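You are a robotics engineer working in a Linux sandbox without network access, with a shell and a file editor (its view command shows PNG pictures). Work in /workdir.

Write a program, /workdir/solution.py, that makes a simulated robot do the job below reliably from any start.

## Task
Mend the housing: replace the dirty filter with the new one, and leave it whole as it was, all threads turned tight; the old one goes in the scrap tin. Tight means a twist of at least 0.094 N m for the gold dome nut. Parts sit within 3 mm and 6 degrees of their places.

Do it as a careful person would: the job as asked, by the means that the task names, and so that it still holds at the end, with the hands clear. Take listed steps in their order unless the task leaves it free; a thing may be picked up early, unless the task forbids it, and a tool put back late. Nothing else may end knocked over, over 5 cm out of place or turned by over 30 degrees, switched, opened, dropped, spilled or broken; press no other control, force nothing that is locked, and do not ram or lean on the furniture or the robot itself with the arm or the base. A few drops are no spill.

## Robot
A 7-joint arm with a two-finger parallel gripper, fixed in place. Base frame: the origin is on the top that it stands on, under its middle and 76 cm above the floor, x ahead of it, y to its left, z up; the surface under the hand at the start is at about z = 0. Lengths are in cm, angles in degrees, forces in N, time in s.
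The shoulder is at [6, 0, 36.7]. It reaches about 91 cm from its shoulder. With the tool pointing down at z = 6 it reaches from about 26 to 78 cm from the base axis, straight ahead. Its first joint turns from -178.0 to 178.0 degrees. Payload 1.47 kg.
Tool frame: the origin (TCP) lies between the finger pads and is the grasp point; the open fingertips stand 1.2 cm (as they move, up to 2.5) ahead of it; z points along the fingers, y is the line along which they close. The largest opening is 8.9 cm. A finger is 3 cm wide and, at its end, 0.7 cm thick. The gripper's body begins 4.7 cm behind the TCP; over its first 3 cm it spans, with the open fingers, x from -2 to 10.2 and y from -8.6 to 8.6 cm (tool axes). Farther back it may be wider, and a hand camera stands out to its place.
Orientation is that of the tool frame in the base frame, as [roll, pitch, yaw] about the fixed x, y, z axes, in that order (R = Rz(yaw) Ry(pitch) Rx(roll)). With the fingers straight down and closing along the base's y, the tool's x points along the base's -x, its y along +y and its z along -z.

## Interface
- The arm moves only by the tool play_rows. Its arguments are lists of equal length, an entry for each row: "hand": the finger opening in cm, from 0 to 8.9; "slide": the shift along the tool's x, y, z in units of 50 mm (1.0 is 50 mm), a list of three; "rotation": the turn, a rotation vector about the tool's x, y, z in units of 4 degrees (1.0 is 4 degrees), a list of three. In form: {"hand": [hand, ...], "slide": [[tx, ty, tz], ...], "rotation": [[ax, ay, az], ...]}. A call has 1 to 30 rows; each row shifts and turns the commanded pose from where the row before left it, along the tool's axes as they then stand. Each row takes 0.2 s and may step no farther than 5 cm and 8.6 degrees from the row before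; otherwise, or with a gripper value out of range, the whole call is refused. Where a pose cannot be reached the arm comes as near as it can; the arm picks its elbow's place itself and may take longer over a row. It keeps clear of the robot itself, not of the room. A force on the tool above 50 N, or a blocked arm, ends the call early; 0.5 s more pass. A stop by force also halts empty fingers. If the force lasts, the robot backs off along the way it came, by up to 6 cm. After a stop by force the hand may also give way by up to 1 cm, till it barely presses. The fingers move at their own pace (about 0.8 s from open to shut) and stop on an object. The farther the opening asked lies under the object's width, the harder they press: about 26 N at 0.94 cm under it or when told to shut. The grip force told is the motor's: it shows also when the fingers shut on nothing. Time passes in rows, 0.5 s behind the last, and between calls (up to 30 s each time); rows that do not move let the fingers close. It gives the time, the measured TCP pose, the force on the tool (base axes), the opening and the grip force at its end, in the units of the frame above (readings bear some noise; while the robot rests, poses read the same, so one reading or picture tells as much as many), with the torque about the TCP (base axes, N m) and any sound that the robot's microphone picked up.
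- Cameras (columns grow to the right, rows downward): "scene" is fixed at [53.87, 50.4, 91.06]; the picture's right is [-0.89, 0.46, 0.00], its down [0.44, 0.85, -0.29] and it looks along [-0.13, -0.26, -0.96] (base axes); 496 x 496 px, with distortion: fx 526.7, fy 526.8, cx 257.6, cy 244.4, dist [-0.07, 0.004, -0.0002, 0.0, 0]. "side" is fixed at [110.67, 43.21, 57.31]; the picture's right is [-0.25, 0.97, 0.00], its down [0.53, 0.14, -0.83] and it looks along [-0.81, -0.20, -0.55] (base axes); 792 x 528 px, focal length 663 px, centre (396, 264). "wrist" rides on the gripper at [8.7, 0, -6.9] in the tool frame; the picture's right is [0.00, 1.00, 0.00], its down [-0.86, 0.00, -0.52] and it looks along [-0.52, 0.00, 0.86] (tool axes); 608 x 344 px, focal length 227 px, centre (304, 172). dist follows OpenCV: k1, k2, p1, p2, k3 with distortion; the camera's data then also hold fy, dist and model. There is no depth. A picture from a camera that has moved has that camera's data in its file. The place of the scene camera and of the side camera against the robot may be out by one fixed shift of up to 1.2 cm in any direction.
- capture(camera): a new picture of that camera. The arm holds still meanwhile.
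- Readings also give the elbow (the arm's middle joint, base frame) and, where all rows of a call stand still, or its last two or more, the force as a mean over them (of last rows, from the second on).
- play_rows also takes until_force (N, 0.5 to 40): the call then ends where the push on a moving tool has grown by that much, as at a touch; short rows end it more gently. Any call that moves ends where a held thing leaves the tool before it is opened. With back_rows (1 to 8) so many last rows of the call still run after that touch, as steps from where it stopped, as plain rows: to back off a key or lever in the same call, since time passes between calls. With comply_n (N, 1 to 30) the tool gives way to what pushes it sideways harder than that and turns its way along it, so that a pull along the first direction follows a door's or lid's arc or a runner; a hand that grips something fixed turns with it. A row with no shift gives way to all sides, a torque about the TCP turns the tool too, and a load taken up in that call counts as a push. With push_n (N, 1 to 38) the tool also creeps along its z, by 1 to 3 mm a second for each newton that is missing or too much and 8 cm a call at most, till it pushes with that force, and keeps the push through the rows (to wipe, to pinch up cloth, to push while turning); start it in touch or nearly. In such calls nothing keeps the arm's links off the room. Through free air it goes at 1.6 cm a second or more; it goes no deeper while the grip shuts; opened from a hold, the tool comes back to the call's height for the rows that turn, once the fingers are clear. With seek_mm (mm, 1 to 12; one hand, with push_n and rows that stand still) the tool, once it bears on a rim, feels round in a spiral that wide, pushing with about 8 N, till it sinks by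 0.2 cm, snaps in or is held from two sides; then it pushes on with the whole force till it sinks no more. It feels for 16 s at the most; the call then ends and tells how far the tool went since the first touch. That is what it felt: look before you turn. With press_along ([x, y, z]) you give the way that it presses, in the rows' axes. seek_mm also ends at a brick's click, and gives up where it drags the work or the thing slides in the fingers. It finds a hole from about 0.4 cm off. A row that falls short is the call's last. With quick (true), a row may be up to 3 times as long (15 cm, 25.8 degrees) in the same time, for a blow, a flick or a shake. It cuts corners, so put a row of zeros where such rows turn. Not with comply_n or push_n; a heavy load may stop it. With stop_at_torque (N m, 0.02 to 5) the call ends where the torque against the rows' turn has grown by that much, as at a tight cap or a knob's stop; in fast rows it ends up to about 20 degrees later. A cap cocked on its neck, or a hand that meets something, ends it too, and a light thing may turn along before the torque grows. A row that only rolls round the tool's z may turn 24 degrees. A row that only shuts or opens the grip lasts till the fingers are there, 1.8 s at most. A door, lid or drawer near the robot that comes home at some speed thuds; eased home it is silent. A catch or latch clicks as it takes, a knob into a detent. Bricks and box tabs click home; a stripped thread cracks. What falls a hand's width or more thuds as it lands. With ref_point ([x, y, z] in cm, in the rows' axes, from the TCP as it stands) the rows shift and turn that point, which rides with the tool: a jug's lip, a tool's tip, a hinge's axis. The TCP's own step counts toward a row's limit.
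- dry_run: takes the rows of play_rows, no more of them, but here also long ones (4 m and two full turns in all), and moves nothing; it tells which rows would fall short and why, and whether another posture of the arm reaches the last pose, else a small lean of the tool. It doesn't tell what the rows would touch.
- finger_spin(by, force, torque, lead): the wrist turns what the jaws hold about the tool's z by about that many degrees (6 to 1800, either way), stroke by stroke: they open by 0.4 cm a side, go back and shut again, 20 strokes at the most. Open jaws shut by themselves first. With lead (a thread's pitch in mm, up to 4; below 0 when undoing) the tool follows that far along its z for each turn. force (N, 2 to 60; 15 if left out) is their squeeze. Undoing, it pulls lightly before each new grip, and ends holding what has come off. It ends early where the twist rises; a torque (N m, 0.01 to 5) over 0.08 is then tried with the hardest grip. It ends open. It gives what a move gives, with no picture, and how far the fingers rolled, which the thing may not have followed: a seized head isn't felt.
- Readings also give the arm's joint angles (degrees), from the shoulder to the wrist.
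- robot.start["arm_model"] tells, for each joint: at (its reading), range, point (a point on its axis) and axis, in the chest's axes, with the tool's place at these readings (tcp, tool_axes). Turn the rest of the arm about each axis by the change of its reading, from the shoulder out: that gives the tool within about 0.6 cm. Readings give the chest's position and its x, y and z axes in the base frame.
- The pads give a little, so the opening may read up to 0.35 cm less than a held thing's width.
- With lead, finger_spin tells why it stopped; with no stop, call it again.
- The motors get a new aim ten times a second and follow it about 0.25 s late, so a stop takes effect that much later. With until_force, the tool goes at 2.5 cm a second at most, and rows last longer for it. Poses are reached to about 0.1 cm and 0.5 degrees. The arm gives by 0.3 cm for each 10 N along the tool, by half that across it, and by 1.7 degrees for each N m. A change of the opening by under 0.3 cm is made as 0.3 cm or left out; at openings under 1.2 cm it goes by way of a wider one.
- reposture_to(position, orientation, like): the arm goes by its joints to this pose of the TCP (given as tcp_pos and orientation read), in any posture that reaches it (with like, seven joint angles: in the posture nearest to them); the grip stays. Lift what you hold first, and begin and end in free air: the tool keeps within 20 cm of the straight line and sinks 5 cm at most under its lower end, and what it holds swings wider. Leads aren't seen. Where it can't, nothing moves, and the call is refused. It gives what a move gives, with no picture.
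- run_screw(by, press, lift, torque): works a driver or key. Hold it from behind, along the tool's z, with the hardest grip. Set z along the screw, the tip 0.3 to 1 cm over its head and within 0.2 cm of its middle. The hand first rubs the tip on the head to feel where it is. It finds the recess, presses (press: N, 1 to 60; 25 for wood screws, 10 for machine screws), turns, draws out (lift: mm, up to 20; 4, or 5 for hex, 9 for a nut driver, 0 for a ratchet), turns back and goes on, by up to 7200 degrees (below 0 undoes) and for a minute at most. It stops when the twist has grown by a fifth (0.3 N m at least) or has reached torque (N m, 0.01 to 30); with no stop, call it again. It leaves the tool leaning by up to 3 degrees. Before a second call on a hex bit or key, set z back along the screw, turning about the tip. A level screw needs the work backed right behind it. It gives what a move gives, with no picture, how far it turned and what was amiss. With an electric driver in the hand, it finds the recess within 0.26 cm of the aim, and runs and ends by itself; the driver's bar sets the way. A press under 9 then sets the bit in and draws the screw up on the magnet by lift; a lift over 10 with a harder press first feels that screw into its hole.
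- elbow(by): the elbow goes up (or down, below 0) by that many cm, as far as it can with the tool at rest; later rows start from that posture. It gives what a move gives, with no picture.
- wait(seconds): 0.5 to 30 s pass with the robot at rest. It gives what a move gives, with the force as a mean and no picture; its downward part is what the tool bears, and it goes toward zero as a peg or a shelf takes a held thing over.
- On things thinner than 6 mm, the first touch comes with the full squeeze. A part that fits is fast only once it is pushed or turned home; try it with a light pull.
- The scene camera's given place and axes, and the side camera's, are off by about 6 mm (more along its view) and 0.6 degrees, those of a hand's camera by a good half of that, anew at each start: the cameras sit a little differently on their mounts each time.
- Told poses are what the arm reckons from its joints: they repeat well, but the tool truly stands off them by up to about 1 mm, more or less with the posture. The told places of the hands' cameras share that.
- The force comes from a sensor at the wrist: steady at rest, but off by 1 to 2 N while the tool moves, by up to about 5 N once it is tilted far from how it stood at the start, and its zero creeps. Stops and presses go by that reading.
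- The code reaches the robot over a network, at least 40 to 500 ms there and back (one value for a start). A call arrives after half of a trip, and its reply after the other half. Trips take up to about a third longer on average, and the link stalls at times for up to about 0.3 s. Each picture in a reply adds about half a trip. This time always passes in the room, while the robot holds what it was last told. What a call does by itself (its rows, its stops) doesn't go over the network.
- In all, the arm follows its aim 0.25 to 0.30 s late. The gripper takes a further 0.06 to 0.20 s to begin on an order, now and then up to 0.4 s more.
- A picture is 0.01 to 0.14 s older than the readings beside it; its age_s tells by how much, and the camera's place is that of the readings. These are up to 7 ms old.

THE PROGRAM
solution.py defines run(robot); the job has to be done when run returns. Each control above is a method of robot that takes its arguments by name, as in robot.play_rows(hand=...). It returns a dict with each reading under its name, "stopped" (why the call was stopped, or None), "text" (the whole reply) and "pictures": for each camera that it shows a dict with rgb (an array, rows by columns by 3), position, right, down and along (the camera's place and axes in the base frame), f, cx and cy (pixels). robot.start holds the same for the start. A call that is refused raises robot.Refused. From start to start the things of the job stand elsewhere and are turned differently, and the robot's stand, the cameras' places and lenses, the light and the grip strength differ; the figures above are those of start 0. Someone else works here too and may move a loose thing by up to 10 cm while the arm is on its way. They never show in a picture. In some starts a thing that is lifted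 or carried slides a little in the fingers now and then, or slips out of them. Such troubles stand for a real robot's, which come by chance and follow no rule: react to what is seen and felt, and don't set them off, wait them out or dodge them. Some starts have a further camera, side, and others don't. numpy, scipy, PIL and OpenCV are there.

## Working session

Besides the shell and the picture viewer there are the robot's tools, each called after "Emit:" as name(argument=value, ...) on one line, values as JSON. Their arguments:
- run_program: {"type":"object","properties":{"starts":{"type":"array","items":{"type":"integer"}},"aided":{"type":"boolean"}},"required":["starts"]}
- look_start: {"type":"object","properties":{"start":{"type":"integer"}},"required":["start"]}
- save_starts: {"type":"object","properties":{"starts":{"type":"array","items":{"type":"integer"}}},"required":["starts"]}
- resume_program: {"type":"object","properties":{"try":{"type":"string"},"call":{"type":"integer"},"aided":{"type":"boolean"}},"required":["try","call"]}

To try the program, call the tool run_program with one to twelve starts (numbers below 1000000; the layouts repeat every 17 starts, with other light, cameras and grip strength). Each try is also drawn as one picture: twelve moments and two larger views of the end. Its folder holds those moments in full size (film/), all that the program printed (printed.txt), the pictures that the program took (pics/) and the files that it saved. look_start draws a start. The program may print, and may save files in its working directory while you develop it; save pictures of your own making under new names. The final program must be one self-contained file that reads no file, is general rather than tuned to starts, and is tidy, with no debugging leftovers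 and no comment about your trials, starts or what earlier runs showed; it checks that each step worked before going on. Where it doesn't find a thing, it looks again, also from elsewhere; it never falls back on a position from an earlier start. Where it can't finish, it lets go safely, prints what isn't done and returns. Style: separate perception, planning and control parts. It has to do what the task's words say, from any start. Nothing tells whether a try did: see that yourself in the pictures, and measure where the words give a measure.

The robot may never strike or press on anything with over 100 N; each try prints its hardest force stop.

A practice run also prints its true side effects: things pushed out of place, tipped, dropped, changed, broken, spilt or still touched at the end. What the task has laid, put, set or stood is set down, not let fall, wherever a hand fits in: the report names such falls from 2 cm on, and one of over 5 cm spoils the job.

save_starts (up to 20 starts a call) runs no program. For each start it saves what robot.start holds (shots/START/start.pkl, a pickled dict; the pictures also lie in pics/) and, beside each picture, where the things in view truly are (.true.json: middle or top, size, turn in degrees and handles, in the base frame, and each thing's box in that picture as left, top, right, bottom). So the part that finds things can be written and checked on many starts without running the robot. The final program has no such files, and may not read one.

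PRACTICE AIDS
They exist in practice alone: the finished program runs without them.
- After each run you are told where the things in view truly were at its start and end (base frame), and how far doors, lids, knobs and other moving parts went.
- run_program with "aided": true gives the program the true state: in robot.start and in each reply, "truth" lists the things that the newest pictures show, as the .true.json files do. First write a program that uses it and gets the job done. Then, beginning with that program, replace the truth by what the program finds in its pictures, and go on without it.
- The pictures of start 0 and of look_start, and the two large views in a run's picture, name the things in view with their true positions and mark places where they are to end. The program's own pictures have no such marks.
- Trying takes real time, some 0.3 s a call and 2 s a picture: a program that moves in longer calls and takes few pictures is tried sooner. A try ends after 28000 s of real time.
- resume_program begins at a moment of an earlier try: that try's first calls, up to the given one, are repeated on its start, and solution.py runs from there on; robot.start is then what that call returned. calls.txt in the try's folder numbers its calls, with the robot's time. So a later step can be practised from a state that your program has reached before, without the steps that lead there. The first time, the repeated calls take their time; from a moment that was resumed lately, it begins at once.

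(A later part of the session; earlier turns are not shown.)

View /workdir/v/all_scene.png

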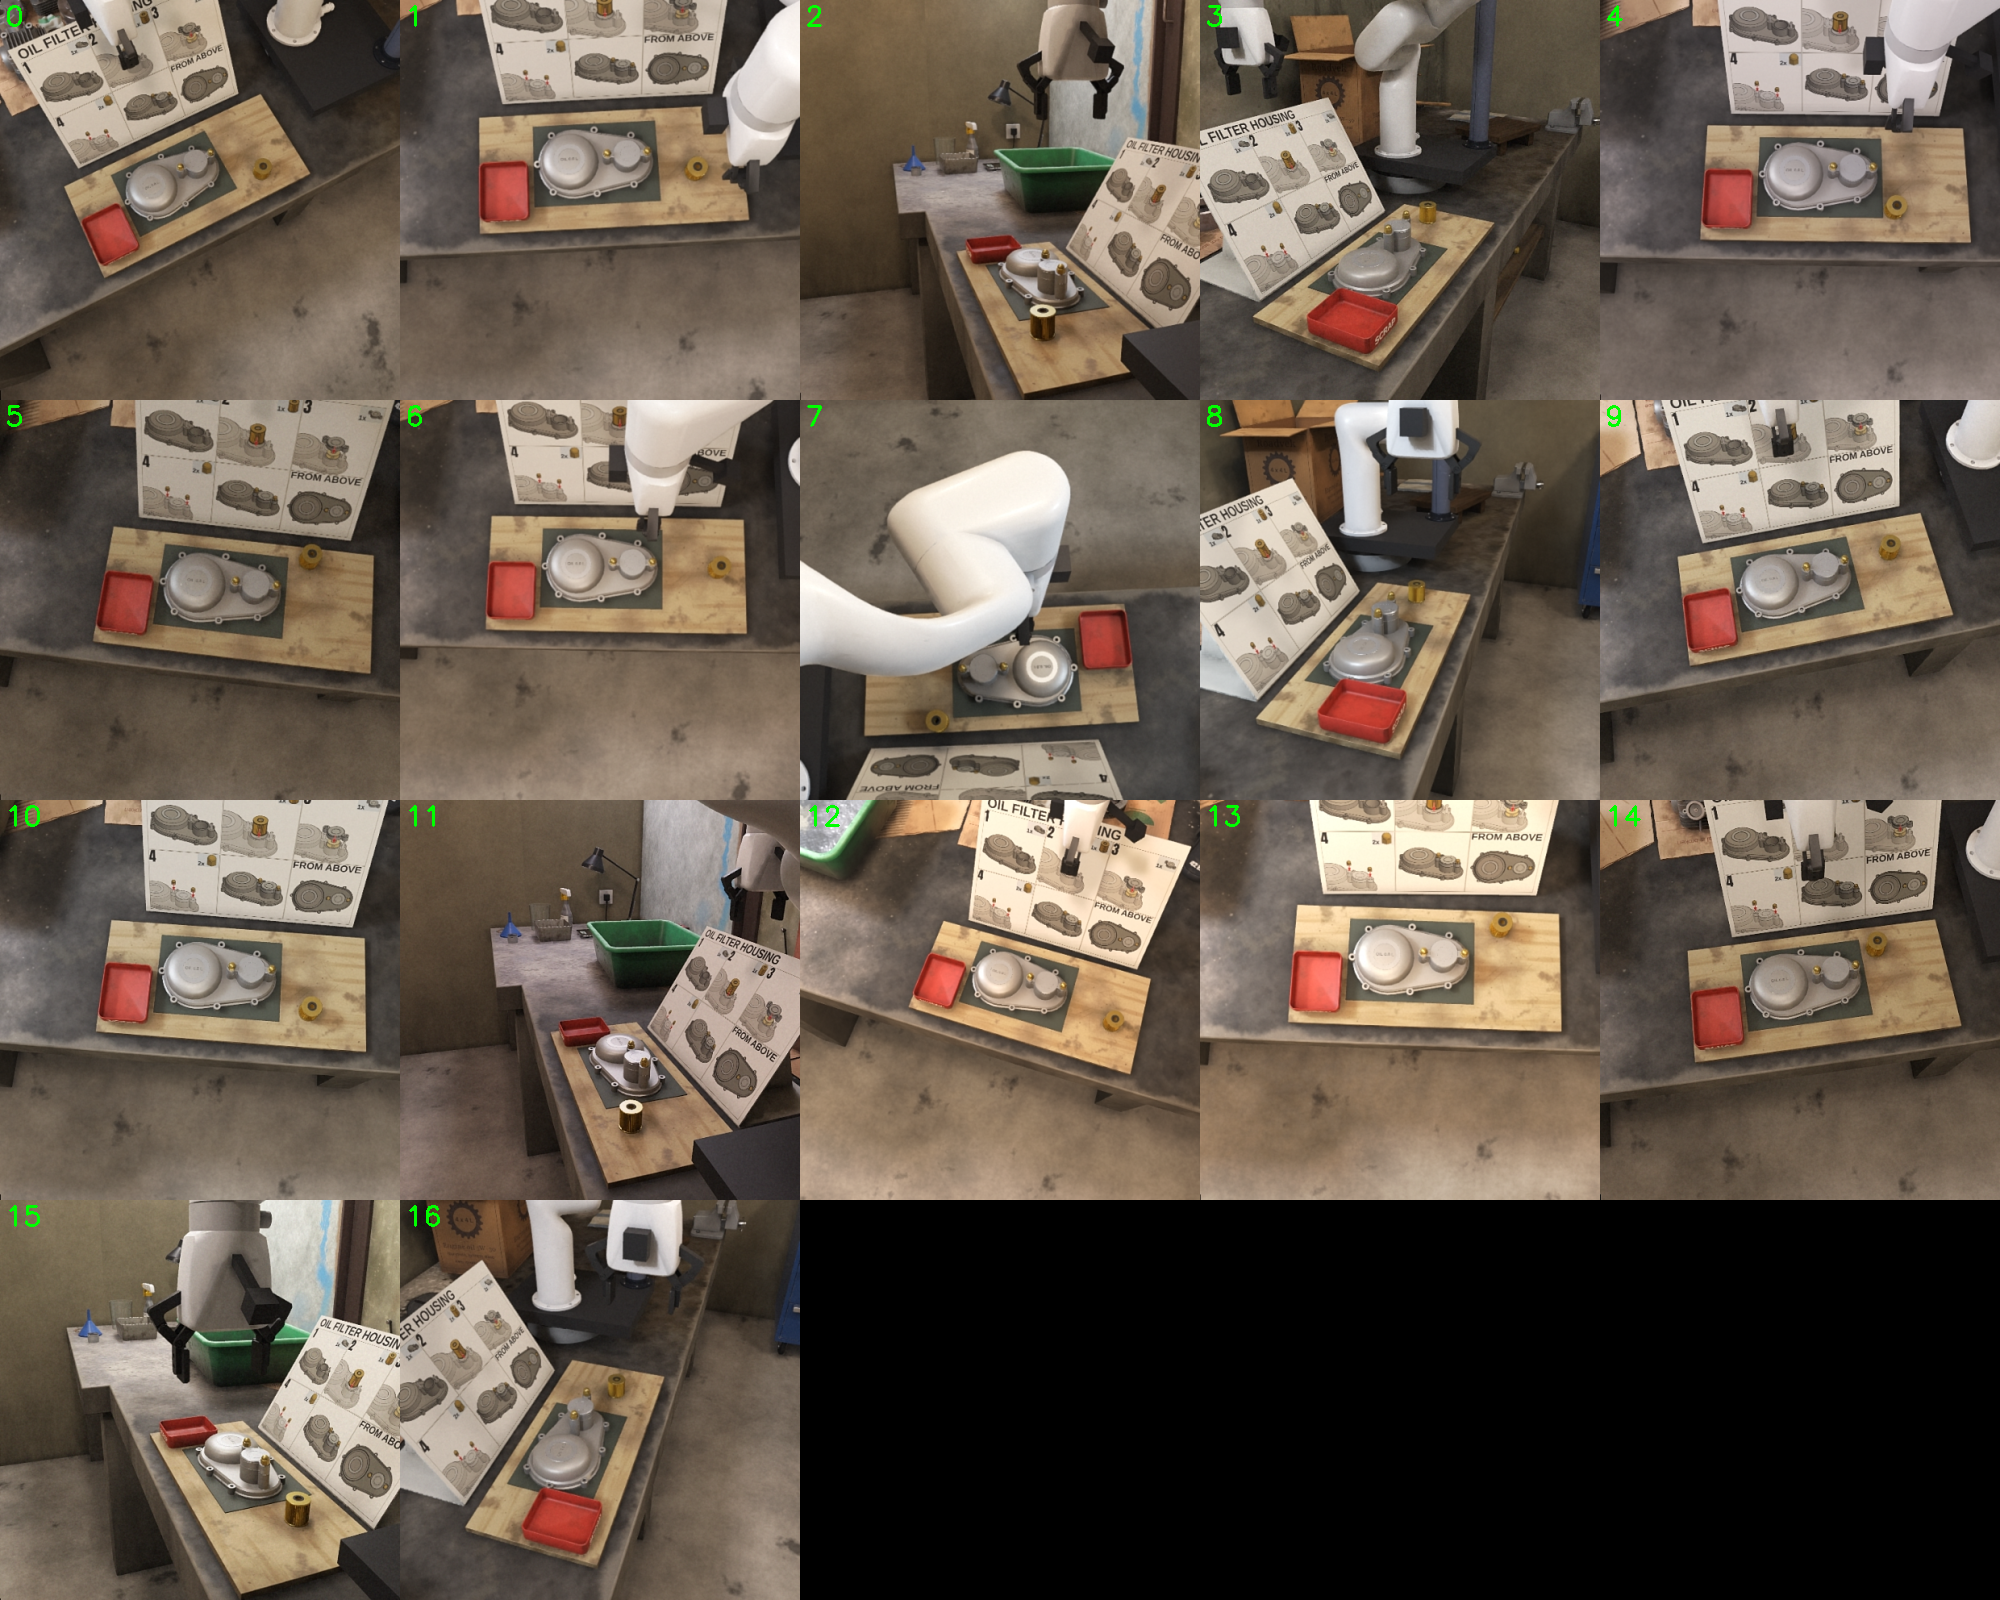

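View /workdir/v/all_wrist.png

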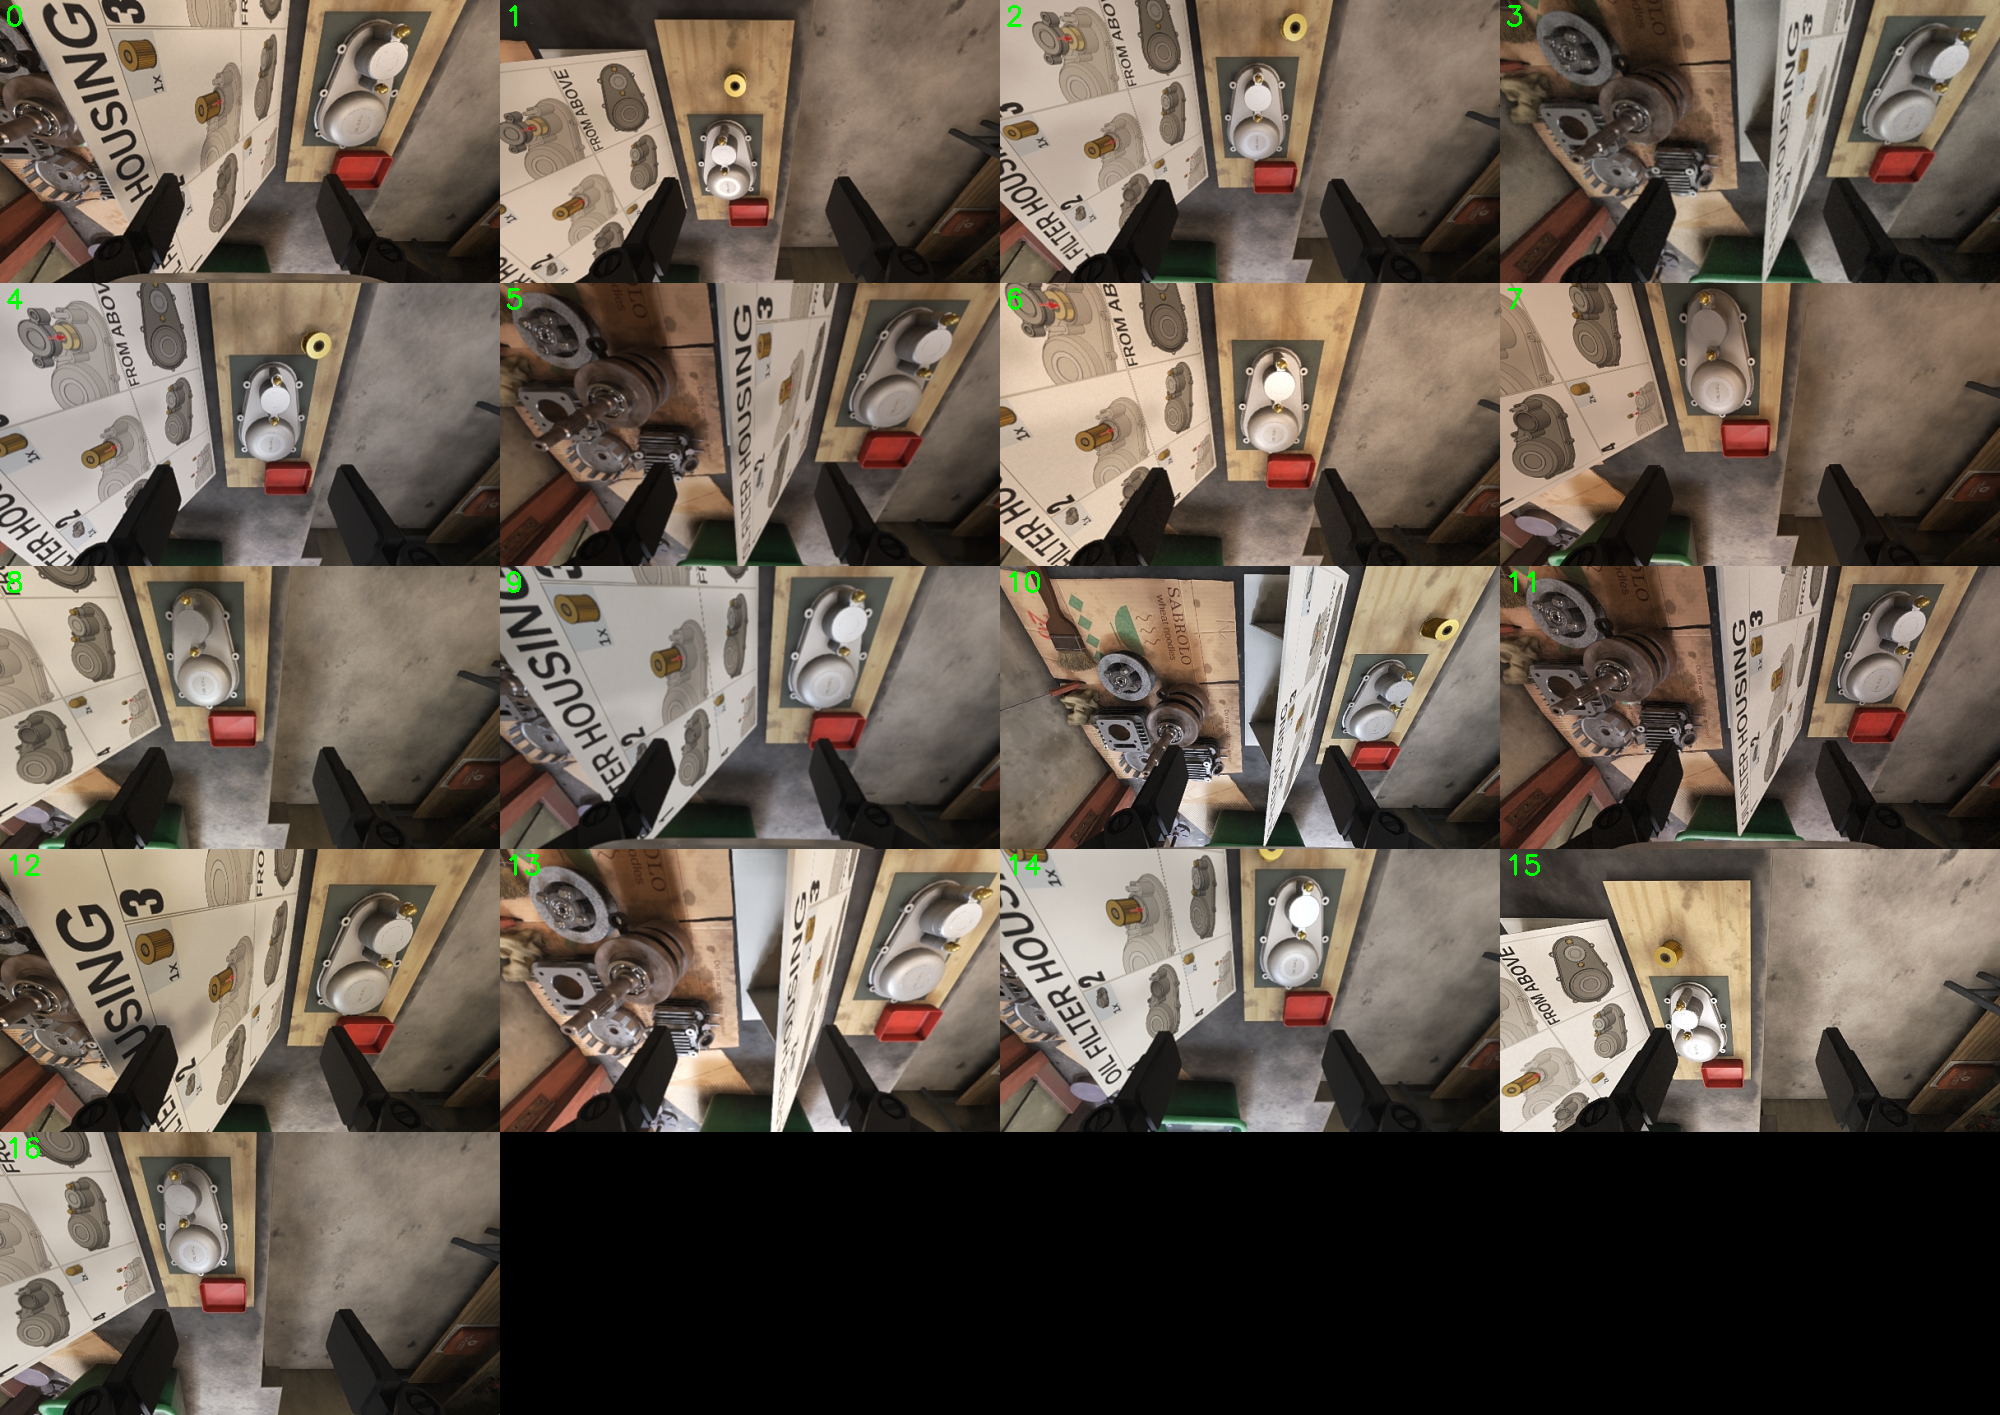

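View /workdir/v/all_side.png

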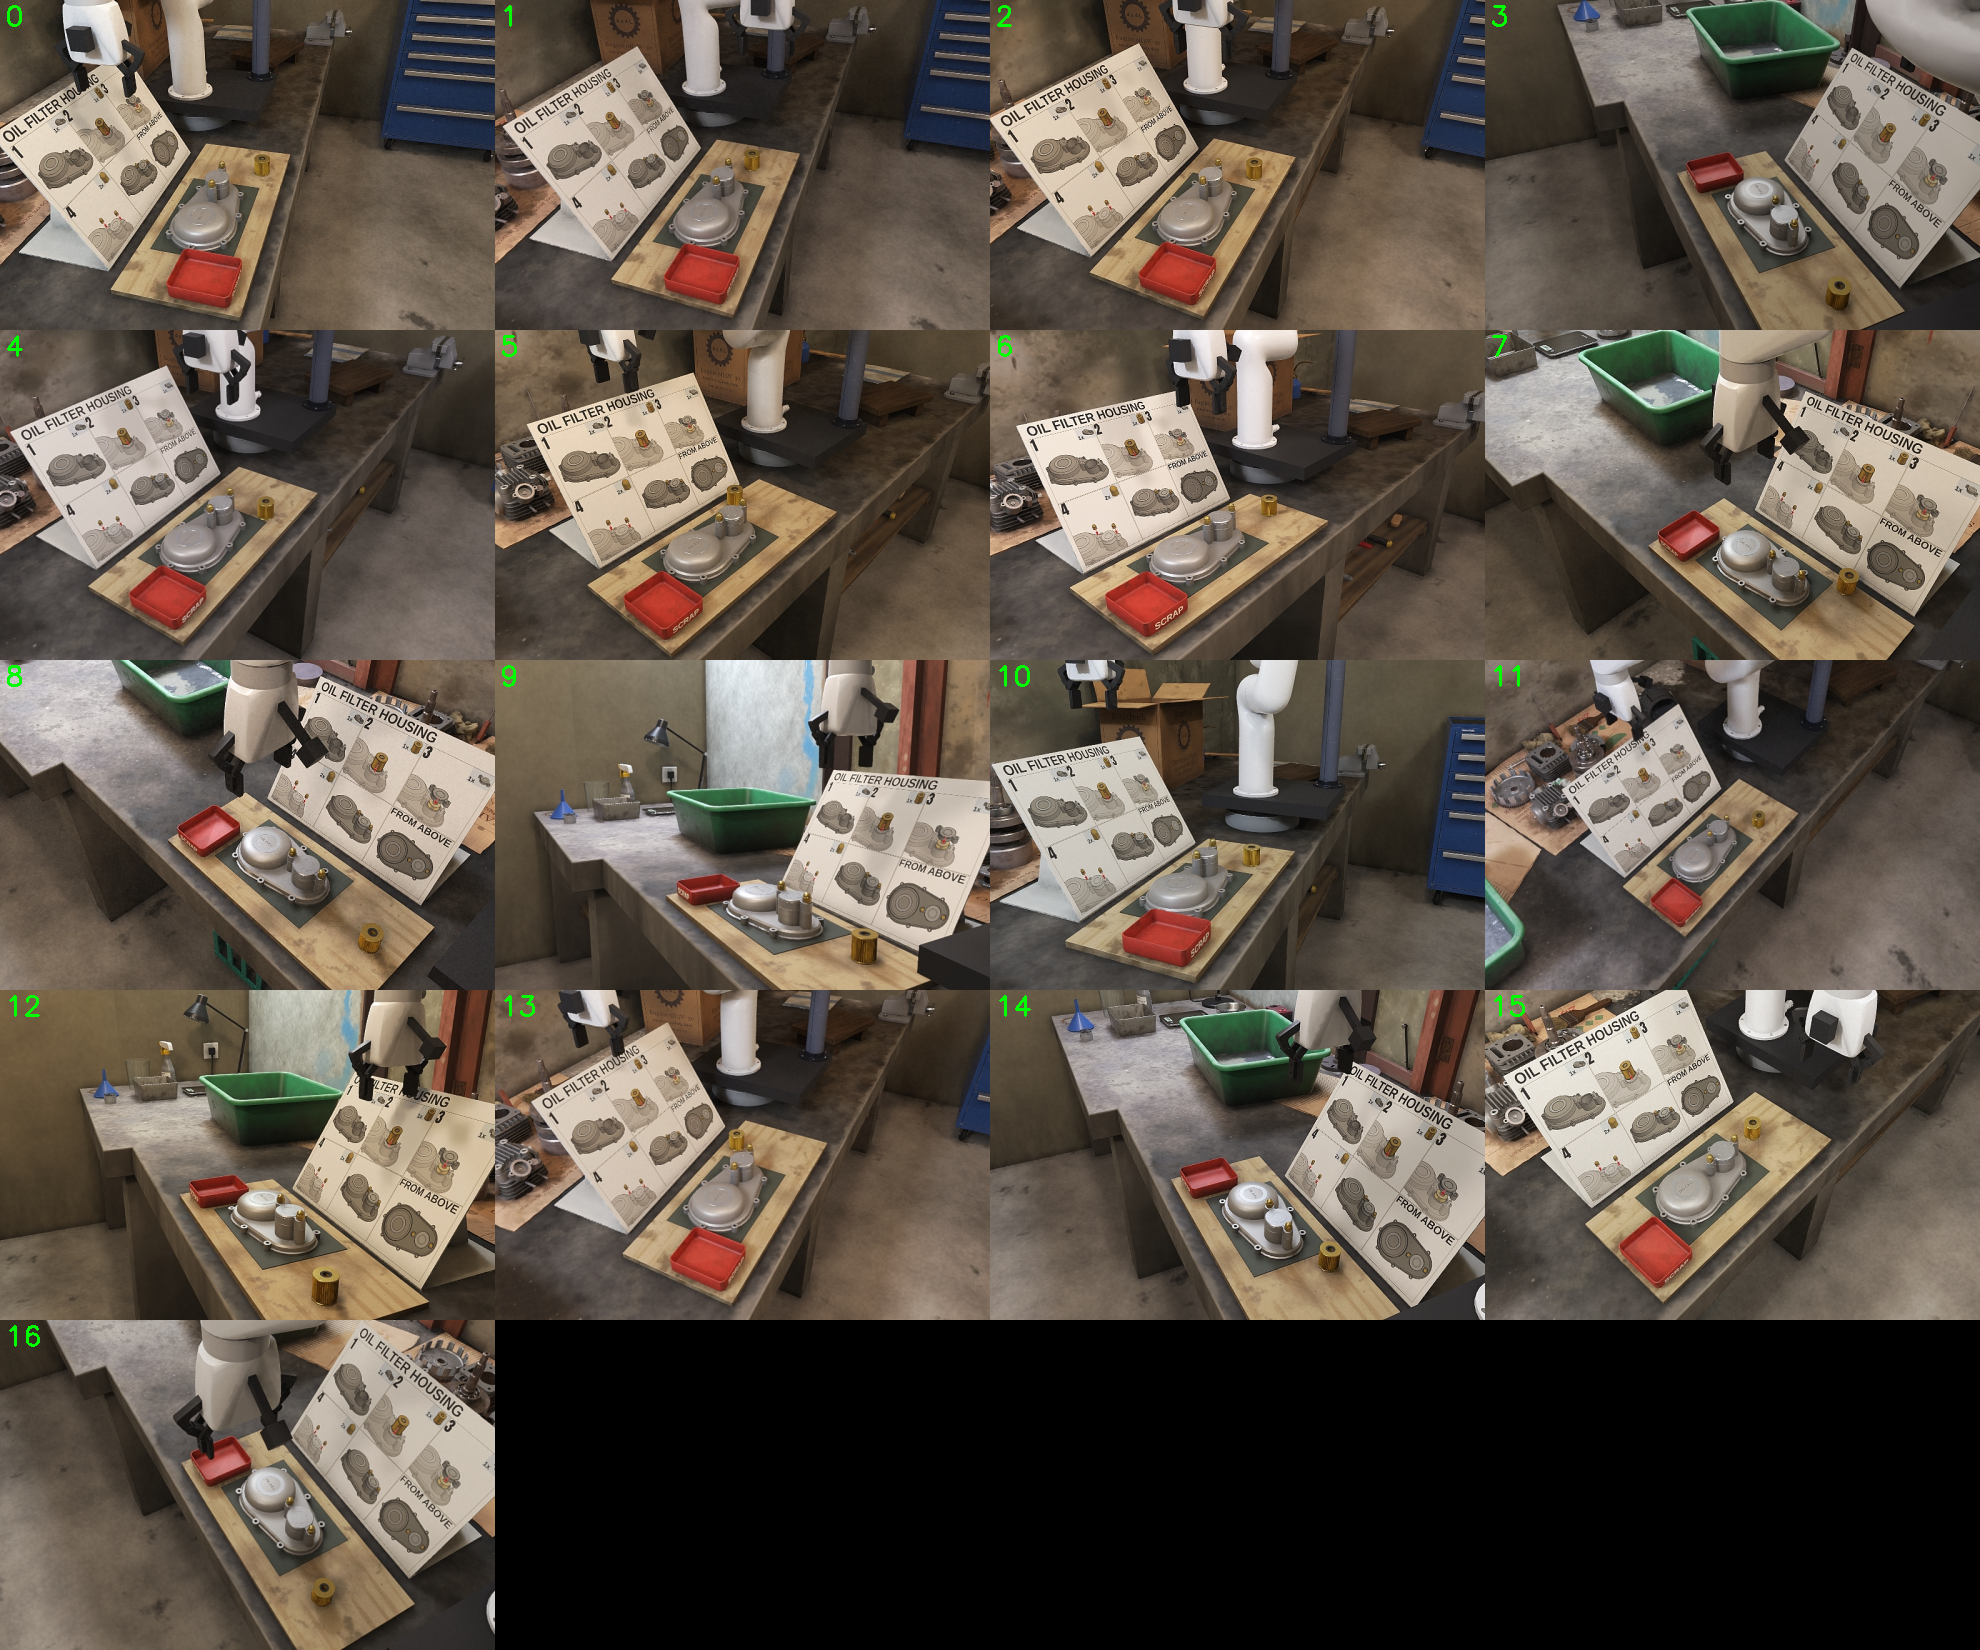

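```bash
cd /workdir; mkdir -p dev; cat > dev/base.py <<'EOF'
import numpy as np, cv2, pickle
from scipy.spatial.transform import Rotation as Rot
def rpy(o): return Rot.from_euler('xyz',o,degrees=True).as_matrix()
def down(yaw): return Rot.from_euler('z',yaw,degrees=True).as_matrix()@np.diag([-1.,1,-1])
class Arm:
    def __init__(s,robot):
        s.r=robot; s.last=robot.start; s.p=np.array(s.last['tcp_pos'],float); s.R=rpy(s.last['orientation']); s.h=8.9
    def note(s,rep,tag=''):
        s.last=rep
        print(tag,'t',rep.get('t'),'pos',rep.get('tcp_pos'),'ori',rep.get('orientation'),'F',rep.get('wrist_force'),'T',rep.get('ft_torque'),'w',rep.get('width'),'g',rep.get('grasp_force'),'stop',rep.get('stopped'),'J',rep.get('joint angles'),list(rep.get('pictures',{})))
        return rep
    def sync(s):
        s.p=np.array(s.last['tcp_pos'],float); s.R=rpy(s.last['orientation'])
    def move(s,p=None,R=None,h=None,step=3.0,ang=8.0,hold=0,**kw):
        p=s.p if p is None else np.array(p,float); R=s.R if R is None else R; h=s.h if h is None else h
        rv=Rot.from_matrix(s.R.T@R).as_rotvec()
        n=int(max(1,np.ceil(np.linalg.norm(p-s.p)/step),np.ceil(np.degrees(np.linalg.norm(rv))/ang)))
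        rows=[];Rc=s.R.copy();d=(p-s.p)/n;dR=Rot.from_rotvec(rv/n).as_matrix()
        for i in range(n):
            rows.append((h,(Rc.T@d/5).tolist(),(np.degrees(rv/n)/4).tolist()));Rc=Rc@dR
        rows+=[(h,[0,0,0],[0,0,0])]*hold
        for i in range(0,len(rows),30):
            c=rows[i:i+30]
            rep=s.r.play_rows(hand=[r[0] for r in c],slide=[r[1] for r in c],rotation=[r[2] for r in c],**kw)
            s.note(rep,'move')
            if rep['stopped']: break
        s.h=h
        if rep['stopped']: s.sync()
        else: s.p,s.R=p,R
        return rep
EOF
cat > dev/e1.py <<'EOF'
def run(robot):
    a=Arm(robot); shots=[]
    def shot():
        rep=robot.capture(camera='wrist'); shots.append(rep); print(rep['text'], list(rep.keys()))
    r=a.move(a.p+[0,0,6]); print(r['text']); print(r.keys())
    a.move([44,19,34],down(0))
    a.move([44,19,22]); shot()
    a.move([41.2,19,14]); shot()
    a.move([41.2,19,11.5]); shot()
    a.move([41.2,19,14],down(-45)); shot()
    a.move([41.2,19,14],down(-90)); shot()
    a.move([41.2,19,12],down(-90),h=0,hold=5); shot()
    a.move([41.2,19,14],down(0),h=1.3,hold=5); shot()
    a.move([41.2,22,20],down(0),h=8.9);
    Rt=down(-90)@Rot.from_euler('y',-25,degrees=True).as_matrix()
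    a.move([41.2,22,12],Rt); shot()
    a.move([44,14,24],Rt); shot()
    pickle.dump(shots,open('shots.pkl','wb'))
EOF
cat dev/base.py dev/e1.py > solution.py
```

```text
(no output)
```

Emit:
run_program(starts=[4], aided=true)

```text
start 4: the program ran to its end; ended at 26 s after 21 calls; force stops 0; side effects: none; picture: runs/002_start4/film.png
truly, at the start (base frame, cm): new filter middle [33.0, 25.4, 3.2], turned -91.0 degrees; filter housing cap middle [41.2, 19.0, 6.6], turned 180.0 degrees; gold dome nut middle [44.8, 19.0, 8.2], turned 180.0 degrees; gold dome nut middle [37.6, 19.0, 8.2], turned 180.0 degrees; scrap top [64.3, 24.0, 1.6], turned 180.0 degrees; filter leaflet middle [44.0, -4.0, 13.3], turned 180.0 degrees; engine side cover middle [47.4, 19.0, 4.9], turned 180.0 degrees; filter parts board middle [44.0, 20.0, 0.7], turned 180.0 degrees; scrap tin middle [64.3, 24.0, 2.7], turned 180.0 degrees
truly, at the end (base frame, cm): new filter middle [33.0, 25.4, 3.2], turned -91.0 degrees; filter housing cap middle [41.2, 19.0, 6.6], turned 180.0 degrees; gold dome nut middle [44.8, 19.0, 8.2], turned 180.0 degrees; gold dome nut middle [37.6, 19.0, 8.2], turned 180.0 degrees; scrap top [64.3, 24.0, 1.6], turned 180.0 degrees; engine side cover middle [47.4, 19.0, 4.9], turned 180.0 degrees; filter leaflet middle [44.0, -4.0, 13.3], turned 180.0 degrees; filter parts board middle [44.0, 20.0, 0.7], turned 180.0 degrees; scrap tin middle [64.3, 24.0, 2.7], turned 180.0 degrees; crankshaft middle [47.6, -28.2, 12.3], turned 180.0 degrees
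z of", 'chest position', 'chest axes', 'truth', 'pictures'])
move t 2.6 pos [44.04, 19.02, 34.06] ori [-179.9, -0.1, 179.9] F [0.2, 0.8, 0.2] T [-0.1, 0.02, 0.01] w 8.87 g 0.1 stop None J [60.9, -10.5, -32.3, 124.1, -6.1, 65.0, -148.3] []
move t 4.1 pos [43.99, 18.99, 22.02] ori [-179.9, -0.1, -180.0] F [0.1, 0.4, 0.3] T [-0.08, 0.02, 0.01] w 8.87 g 0.1 stop None J [59.6, 0.7, -33.1, 135.4, 0.5, 44.1, -153.8] []
taken ['stopped', 'text', 'taken', 'truth', 'pictures']
move t 6.0 pos [41.16, 18.94, 13.96] ori [180.0, 0.0, -180.0] F [0.2, 0.2, -0.1] T [-0.04, 0.03, 0.0] w 8.87 g 0.0 stop None J [58.5, 9.0, -29.2, 143.5, 9.0, 28.9, -158.3] []
taken ['stopped', 'text', 'taken', 'truth', 'pictures']
move t 7.3 pos [41.2, 19.04, 11.48] ori [180.0, 0.0, -180.0] F [0.3, 0.5, 0.1] T [-0.08, 0.03, -0.01] w 8.87 g 0.1 stop None J [59.9, 14.2, -29.3, 143.2, 16.4, 25.3, -163.6] []
taken ['stopped', 'text', 'taken', 'truth', 'pictures']
move t 9.6 pos [41.2, 19.04, 14.06] ori [179.9, 0.0, 134.9] F [0.0, 0.4, 0.1] T [-0.06, 0.0, 0.0] w 8.87 g 0.0 stop None J [67.5, 9.8, -37.7, 143.4, 12.4, 29.2, -115.6] []
taken ['stopped', 'text', 'taken', 'truth', 'pictures']
move t 11.8 pos [41.21, 19.01, 14.02] ori [179.9, -0.1, 90.0] F [0.1, -0.1, 0.2] T [0.02, 0.01, 0.0] w 8.87 g 0.0 stop None J [75.5, 11.3, -45.5, 143.2, 16.4, 29.7, -73.7] []
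taken ['stopped', 'text', 'taken', 'truth', 'pictures']
move t 14.1 pos [41.19, 19.05, 11.97] ori [-179.8, 0.0, 90.1] F [0.1, 0.1, 0.3] T [-0.01, 0.01, 0.0] w 0.0 g 16.8 stop None J [72.2, 15.5, -41.1, 142.7, 22.6, 27.4, -78.3] []
taken ['stopped', 'text', 'taken', 'truth', 'pictures']
move t 18.5 pos [41.22, 19.04, 14.04] ori [-179.8, 0.0, 179.9] F [-0.1, 0.4, 0.0] T [-0.07, -0.02, -0.01] w 1.28 g 0.0 stop None J [58.1, 9.0, -28.7, 143.3, 8.5, 29.2, -157.7] []
taken ['stopped', 'text', 'taken', 'truth', 'pictures']
move t 20.2 pos [41.16, 21.97, 20.09] ori [-179.9, 0.3, 179.9] F [0.2, 0.0, -0.2] T [0.0, 0.04, 0.0] w 8.87 g 0.1 stop None J [60.2, 1.1, -28.1, 138.8, 0.5, 40.0, -148.2] []
move t 23.3 pos [41.23, 22.04, 12.11] ori [179.9, 24.8, 90.0] F [0.4, 0.1, 0.4] T [0.02, 0.06, -0.01] w 8.87 g 0.0 stop None J [76.0, 27.0, -36.2, 126.1, -4.2, 48.2, -46.2] []
taken ['stopped', 'text', 'taken', 'truth', 'pictures']
move t 25.4 pos [44.02, 13.99, 24.14] ori [179.7, 24.8, 89.8] F [0.4, 0.3, 0.2] T [-0.02, 0.05, -0.02] w 8.87 g 0.0 stop None J [77.8, 5.3, -47.5, 128.1, -19.9, 62.5, -48.5] []
taken ['stopped', 'text', 'taken', 'truth', 'pictures']
```

```bash
cd /workdir; ls runs/002_start4 runs/002_start4/pics runs/002_start4/film; head -c 1500 runs/002_start4/printed.txt; cat runs/002_start4/calls.txt | head -5; python3 -c "
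import pickle,cv2,numpy as np
S=pickle.load(open('runs/002_start4/shots.pkl','rb'))
ims=[s['pictures']['wrist']['rgb'][:,:,::-1] for s in S]
print({k:v for k,v in S[0]['pictures']['wrist'].items() if k!='rgb'})
cv2.imwrite('v/a.png',np.vstack([np.hstack(ims[i:i+3]) for i in (0,3,6)]))
"
```

```text
runs/002_start4:
calls.txt
film
film.png
pics
printed.txt
shots.pkl
solution.py

runs/002_start4/film:
00_0s.png
01_0s.png
02_6s.png
03_6s.png
04_12s.png
05_12s.png
06_19s.png
07_19s.png
08_24s.png
09_24s.png
10_26s.png
11_26s.png

runs/002_start4/pics:
000_scene.json
000_scene.png
000_side.json
000_side.png
000_wrist.json
000_wrist.png
004_wrist.json
004_wrist.png
007_wrist.json
007_wrist.png
009_wrist.json
009_wrist.png
011_wrist.json
011_wrist.png
014_wrist.json
014_wrist.png
016_wrist.json
016_wrist.png
019_wrist.json
019_wrist.png
022_wrist.json
022_wrist.png
025_wrist.json
025_wrist.png
move t 1.3 pos [36.98, 15.07, 35.83] ori [180.0, 0.1, -180.0] F [0.2, 0.1, 0.0] T [-0.02, 0.03, 0.0] w 8.87 g 0.1 stop None J [57.7, -29.2, -26.8, 136.1, -13.5, 70.8, -141.6] []
t: 1.3
tcp_pos: [36.98, 15.07, 35.83]
orientation: [180.0, 0.1, -180.0]
wrist_force: [0.2, 0.1, 0.0]
ft_torque: [-0.02, 0.03, 0.0]
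width: 8.87
grasp_force: 0.1
joint angles: [57.7, -29.2, -26.8, 136.1, -13.5, 70.8, -141.6]
elbow: [2.6, -9.91, 64.61]
joints allow a turn about the tool's z of: [360.0, -90.0]
chest position: [-0.0, -0.0, 36.71]
chest axes: [[1.0, 0.0, 0.0], [0.0, 1.0, 0.0], [0.0, 0.0, 1.0]]
dict_keys(['stopped', 'text', 't', 'tcp_pos', 'orientation', 'wrist_force', 'ft_torque', 'width', 'grasp_force', 'joint angles', 'elbow', "joints allow a turn about the tool's z of", 'chest position', 'chest axes', 'truth', 'pictures'])
move t 2.6 pos [44.04, 19.02, 34.06] ori [-179.9, -0.1, 179.9] F [0.2, 0.8, 0.2] T [-0.1, 0.02, 0.01] w 8.87 g 0.1 stop None J [60.9, -10.5, -32.3, 124.1, -6.1, 65.0, -148.3] []
move t 4.1 pos [43.99, 18.99, 22.02] ori [-179.9, -0.1, -180.0] F [0.1, 0.4, 0.3] T [-0.08, 0.02, 0.01] w 8.87 g 0.1 stop None J [59.6, 0.7, -33.1, 135.4, 0.5, 44.1, -153.8] []
taken ['stopped', 'text', 'taken', 'truth', 'pictures']
move t 6.0 pos [41.16, 18.94, 13.96] ori [180.0, 0.0, -180.0] F [0.2, 0.2, -0.1] T [-0.04, 0.03, 0.0] w 8.87 g 0.0 stop None J [58.5, 9.0, -29.2, 143.5, 9.0, 28.9, -158.3] []
taken ['stopped', 'text', 'taken', 'truth', 'pictures']
move t 7.3 pos [41.2, 19.04, 11.48]1 1.3 s play_rows
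2 2.6 s play_rows
3 4.1 s play_rows
4 4.4 s capture
5 6.0 s play_rows
{'position': array([35.32, 18.89, 28.91]), 'right': array([ 0.e+00,  1.e+00, -8.e-04]), 'down': array([8.563e-01, 4.000e-04, 5.165e-01]), 'along': array([ 5.165e-01, -7.000e-04, -8.563e-01]), 'f': 226.9, 'cx': 304.0, 'cy': 172.0, 'age_s': 0.036}
```

View /workdir/v/a.png

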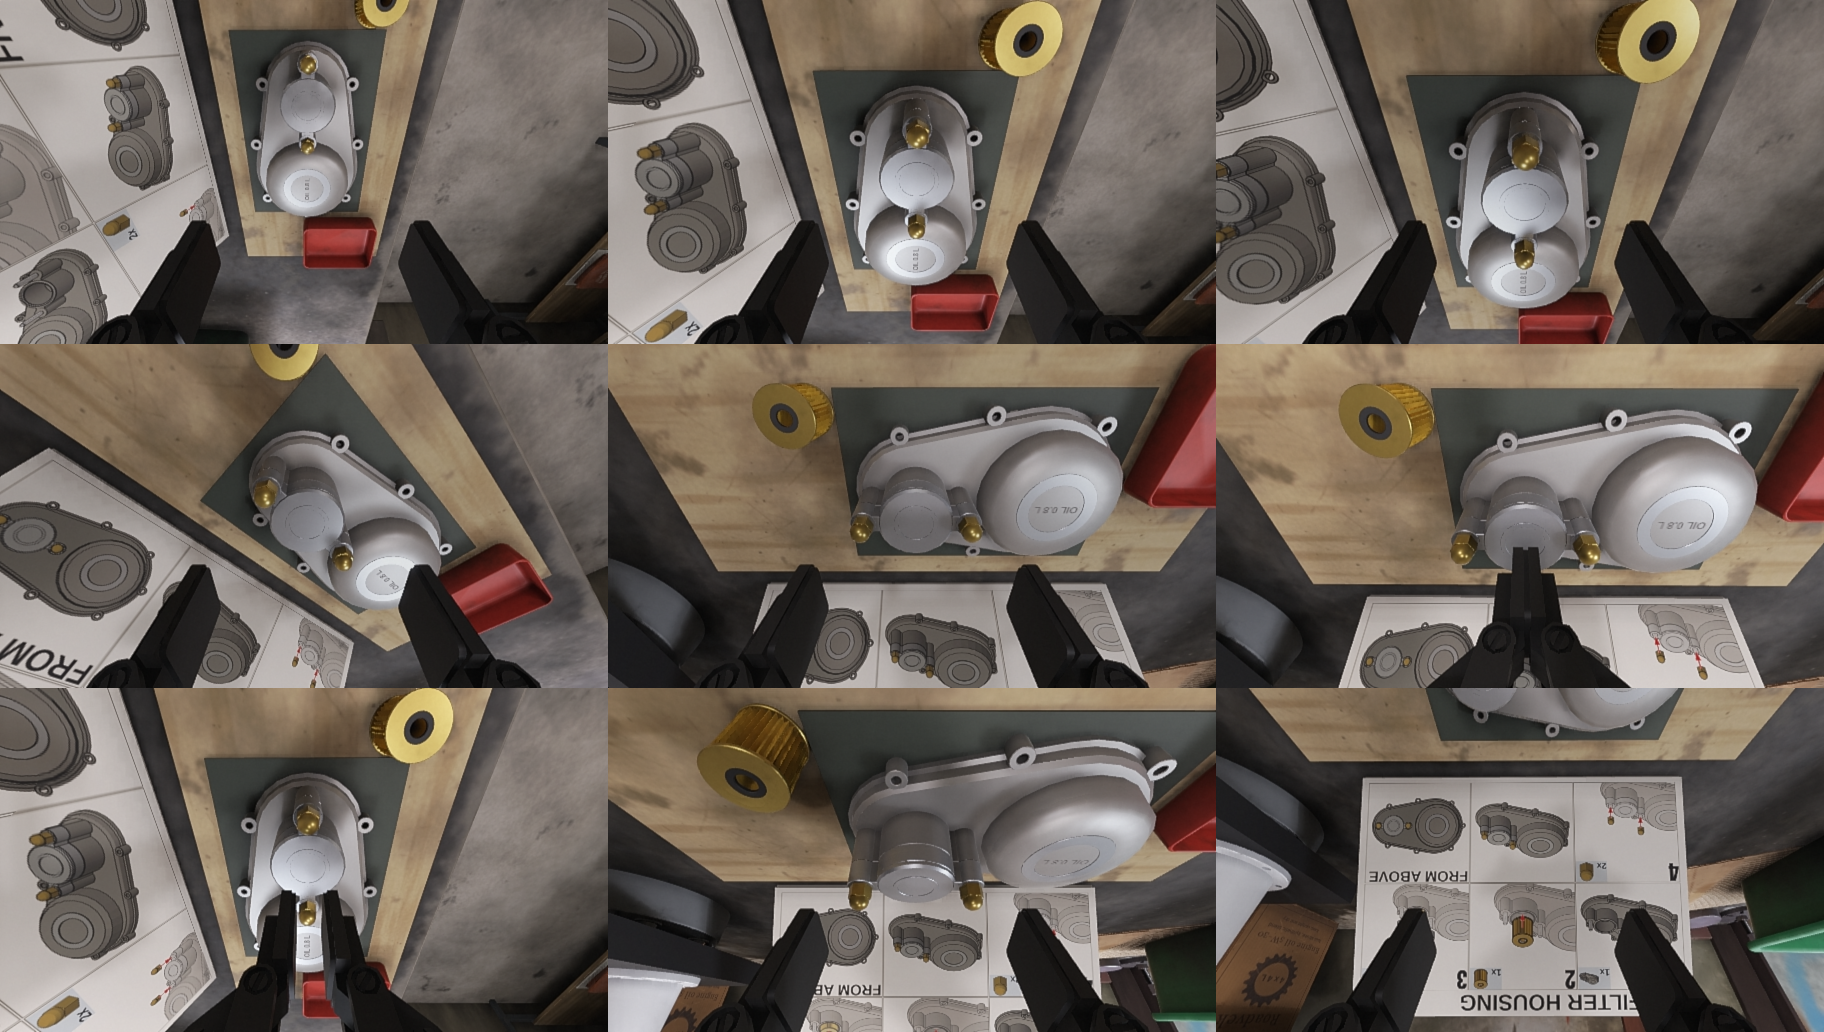

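```bash
cd /workdir; python3 -c "
import pickle,cv2,numpy as np
S=pickle.load(open('runs/002_start4/shots.pkl','rb'))
d=pickle.load(open('shots/6/start.pkl','rb'))
a=d['pictures']['wrist']['rgb'][:,:,::-1][0:290,0:270]
a=cv2.rotate(a,cv2.ROTATE_90_CLOCKWISE)
a=cv2.resize(a,(700,650),interpolation=cv2.INTER_CUBIC)
b=S[7]['pictures']['wrist']['rgb'][:,:,::-1][100:230,225:395]
b=cv2.resize(b[::-1,::-1],(850,650),interpolation=cv2.INTER_CUBIC)
cv2.imwrite('v/a.png',np.hstack([a,b]))
"
```

```text
(no output)
```

View /workdir/v/a.png

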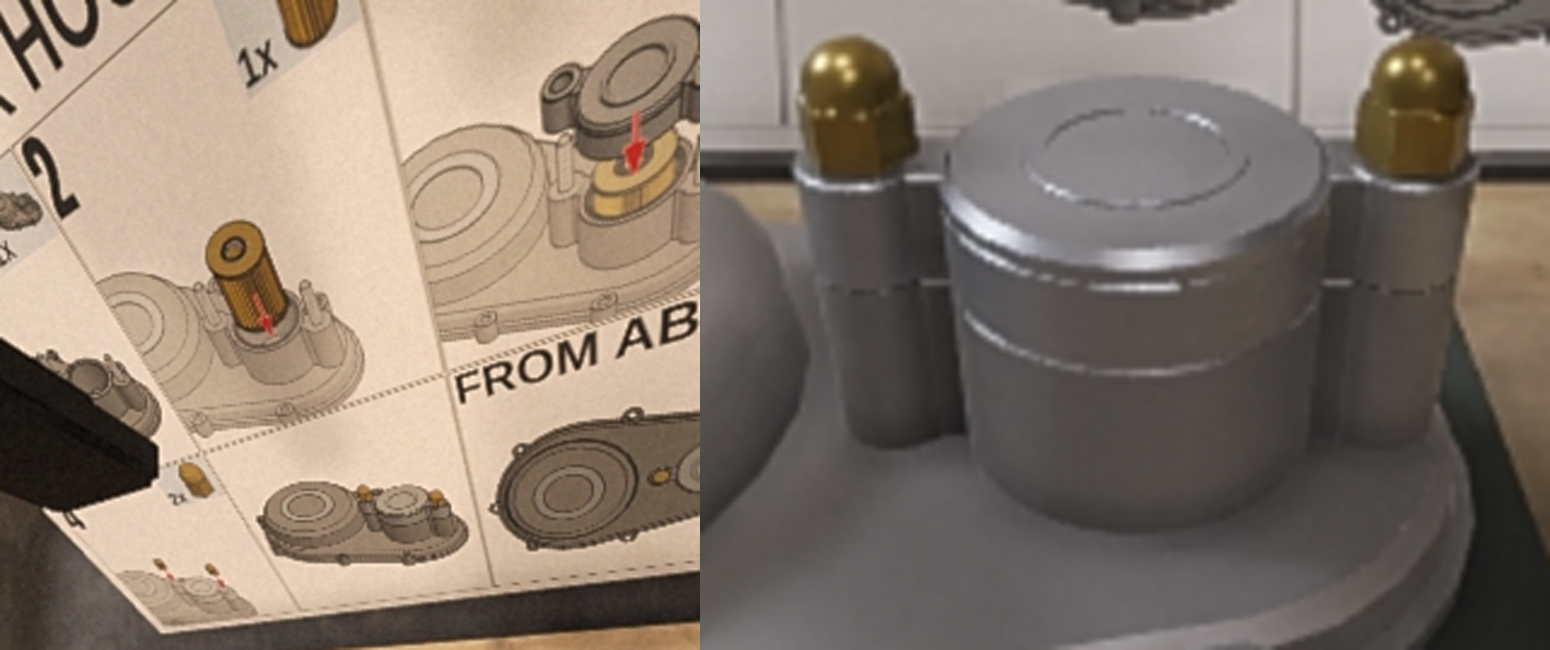

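```bash
cd /workdir; cat > dev/e2.py <<'EOF'
def tr(rep,*names):
    for t in rep['truth'] if isinstance(rep['truth'],list) else rep['truth']['things']:
        if any(n in t['name'] for n in names): print('   TRUTH',{k:v for k,v in t.items() if k!='box'})
def run(robot):
    a=Arm(robot); shots=[]
    def shot():
        rep=robot.capture(camera='wrist'); shots.append(rep); tr(rep,'nut','cap','dirty')
    a.move(a.p+[0,0,6])
    a.move([30,18,30],down(-90))
    for h in (8.9,6,4.4,3.0,1.3,0):
        a.move([29,17,5],h=h,hold=4)
        r=a.move([29,17,1],until_force=4,step=0.3); 
        if h==8.9: print(r['text'])
        a.move([29,17,5])
    a.move([29,17,14],h=2.6)
    a.move([37.6,19,14],down(0)); shot()
    a.move([37.6,19,10.1]); shot()
    a.move(h=0.3,hold=1); shot()
    for i in range(3):
        r=robot.finger_spin(by=-720,force=30,lead=-1.25); a.note(r,'spin'); print(r['text']); shot()
    pickle.dump(shots,open('shots.pkl','wb'))
EOF
cat dev/base.py dev/e2.py > solution.py
```

```text
(no output)
```

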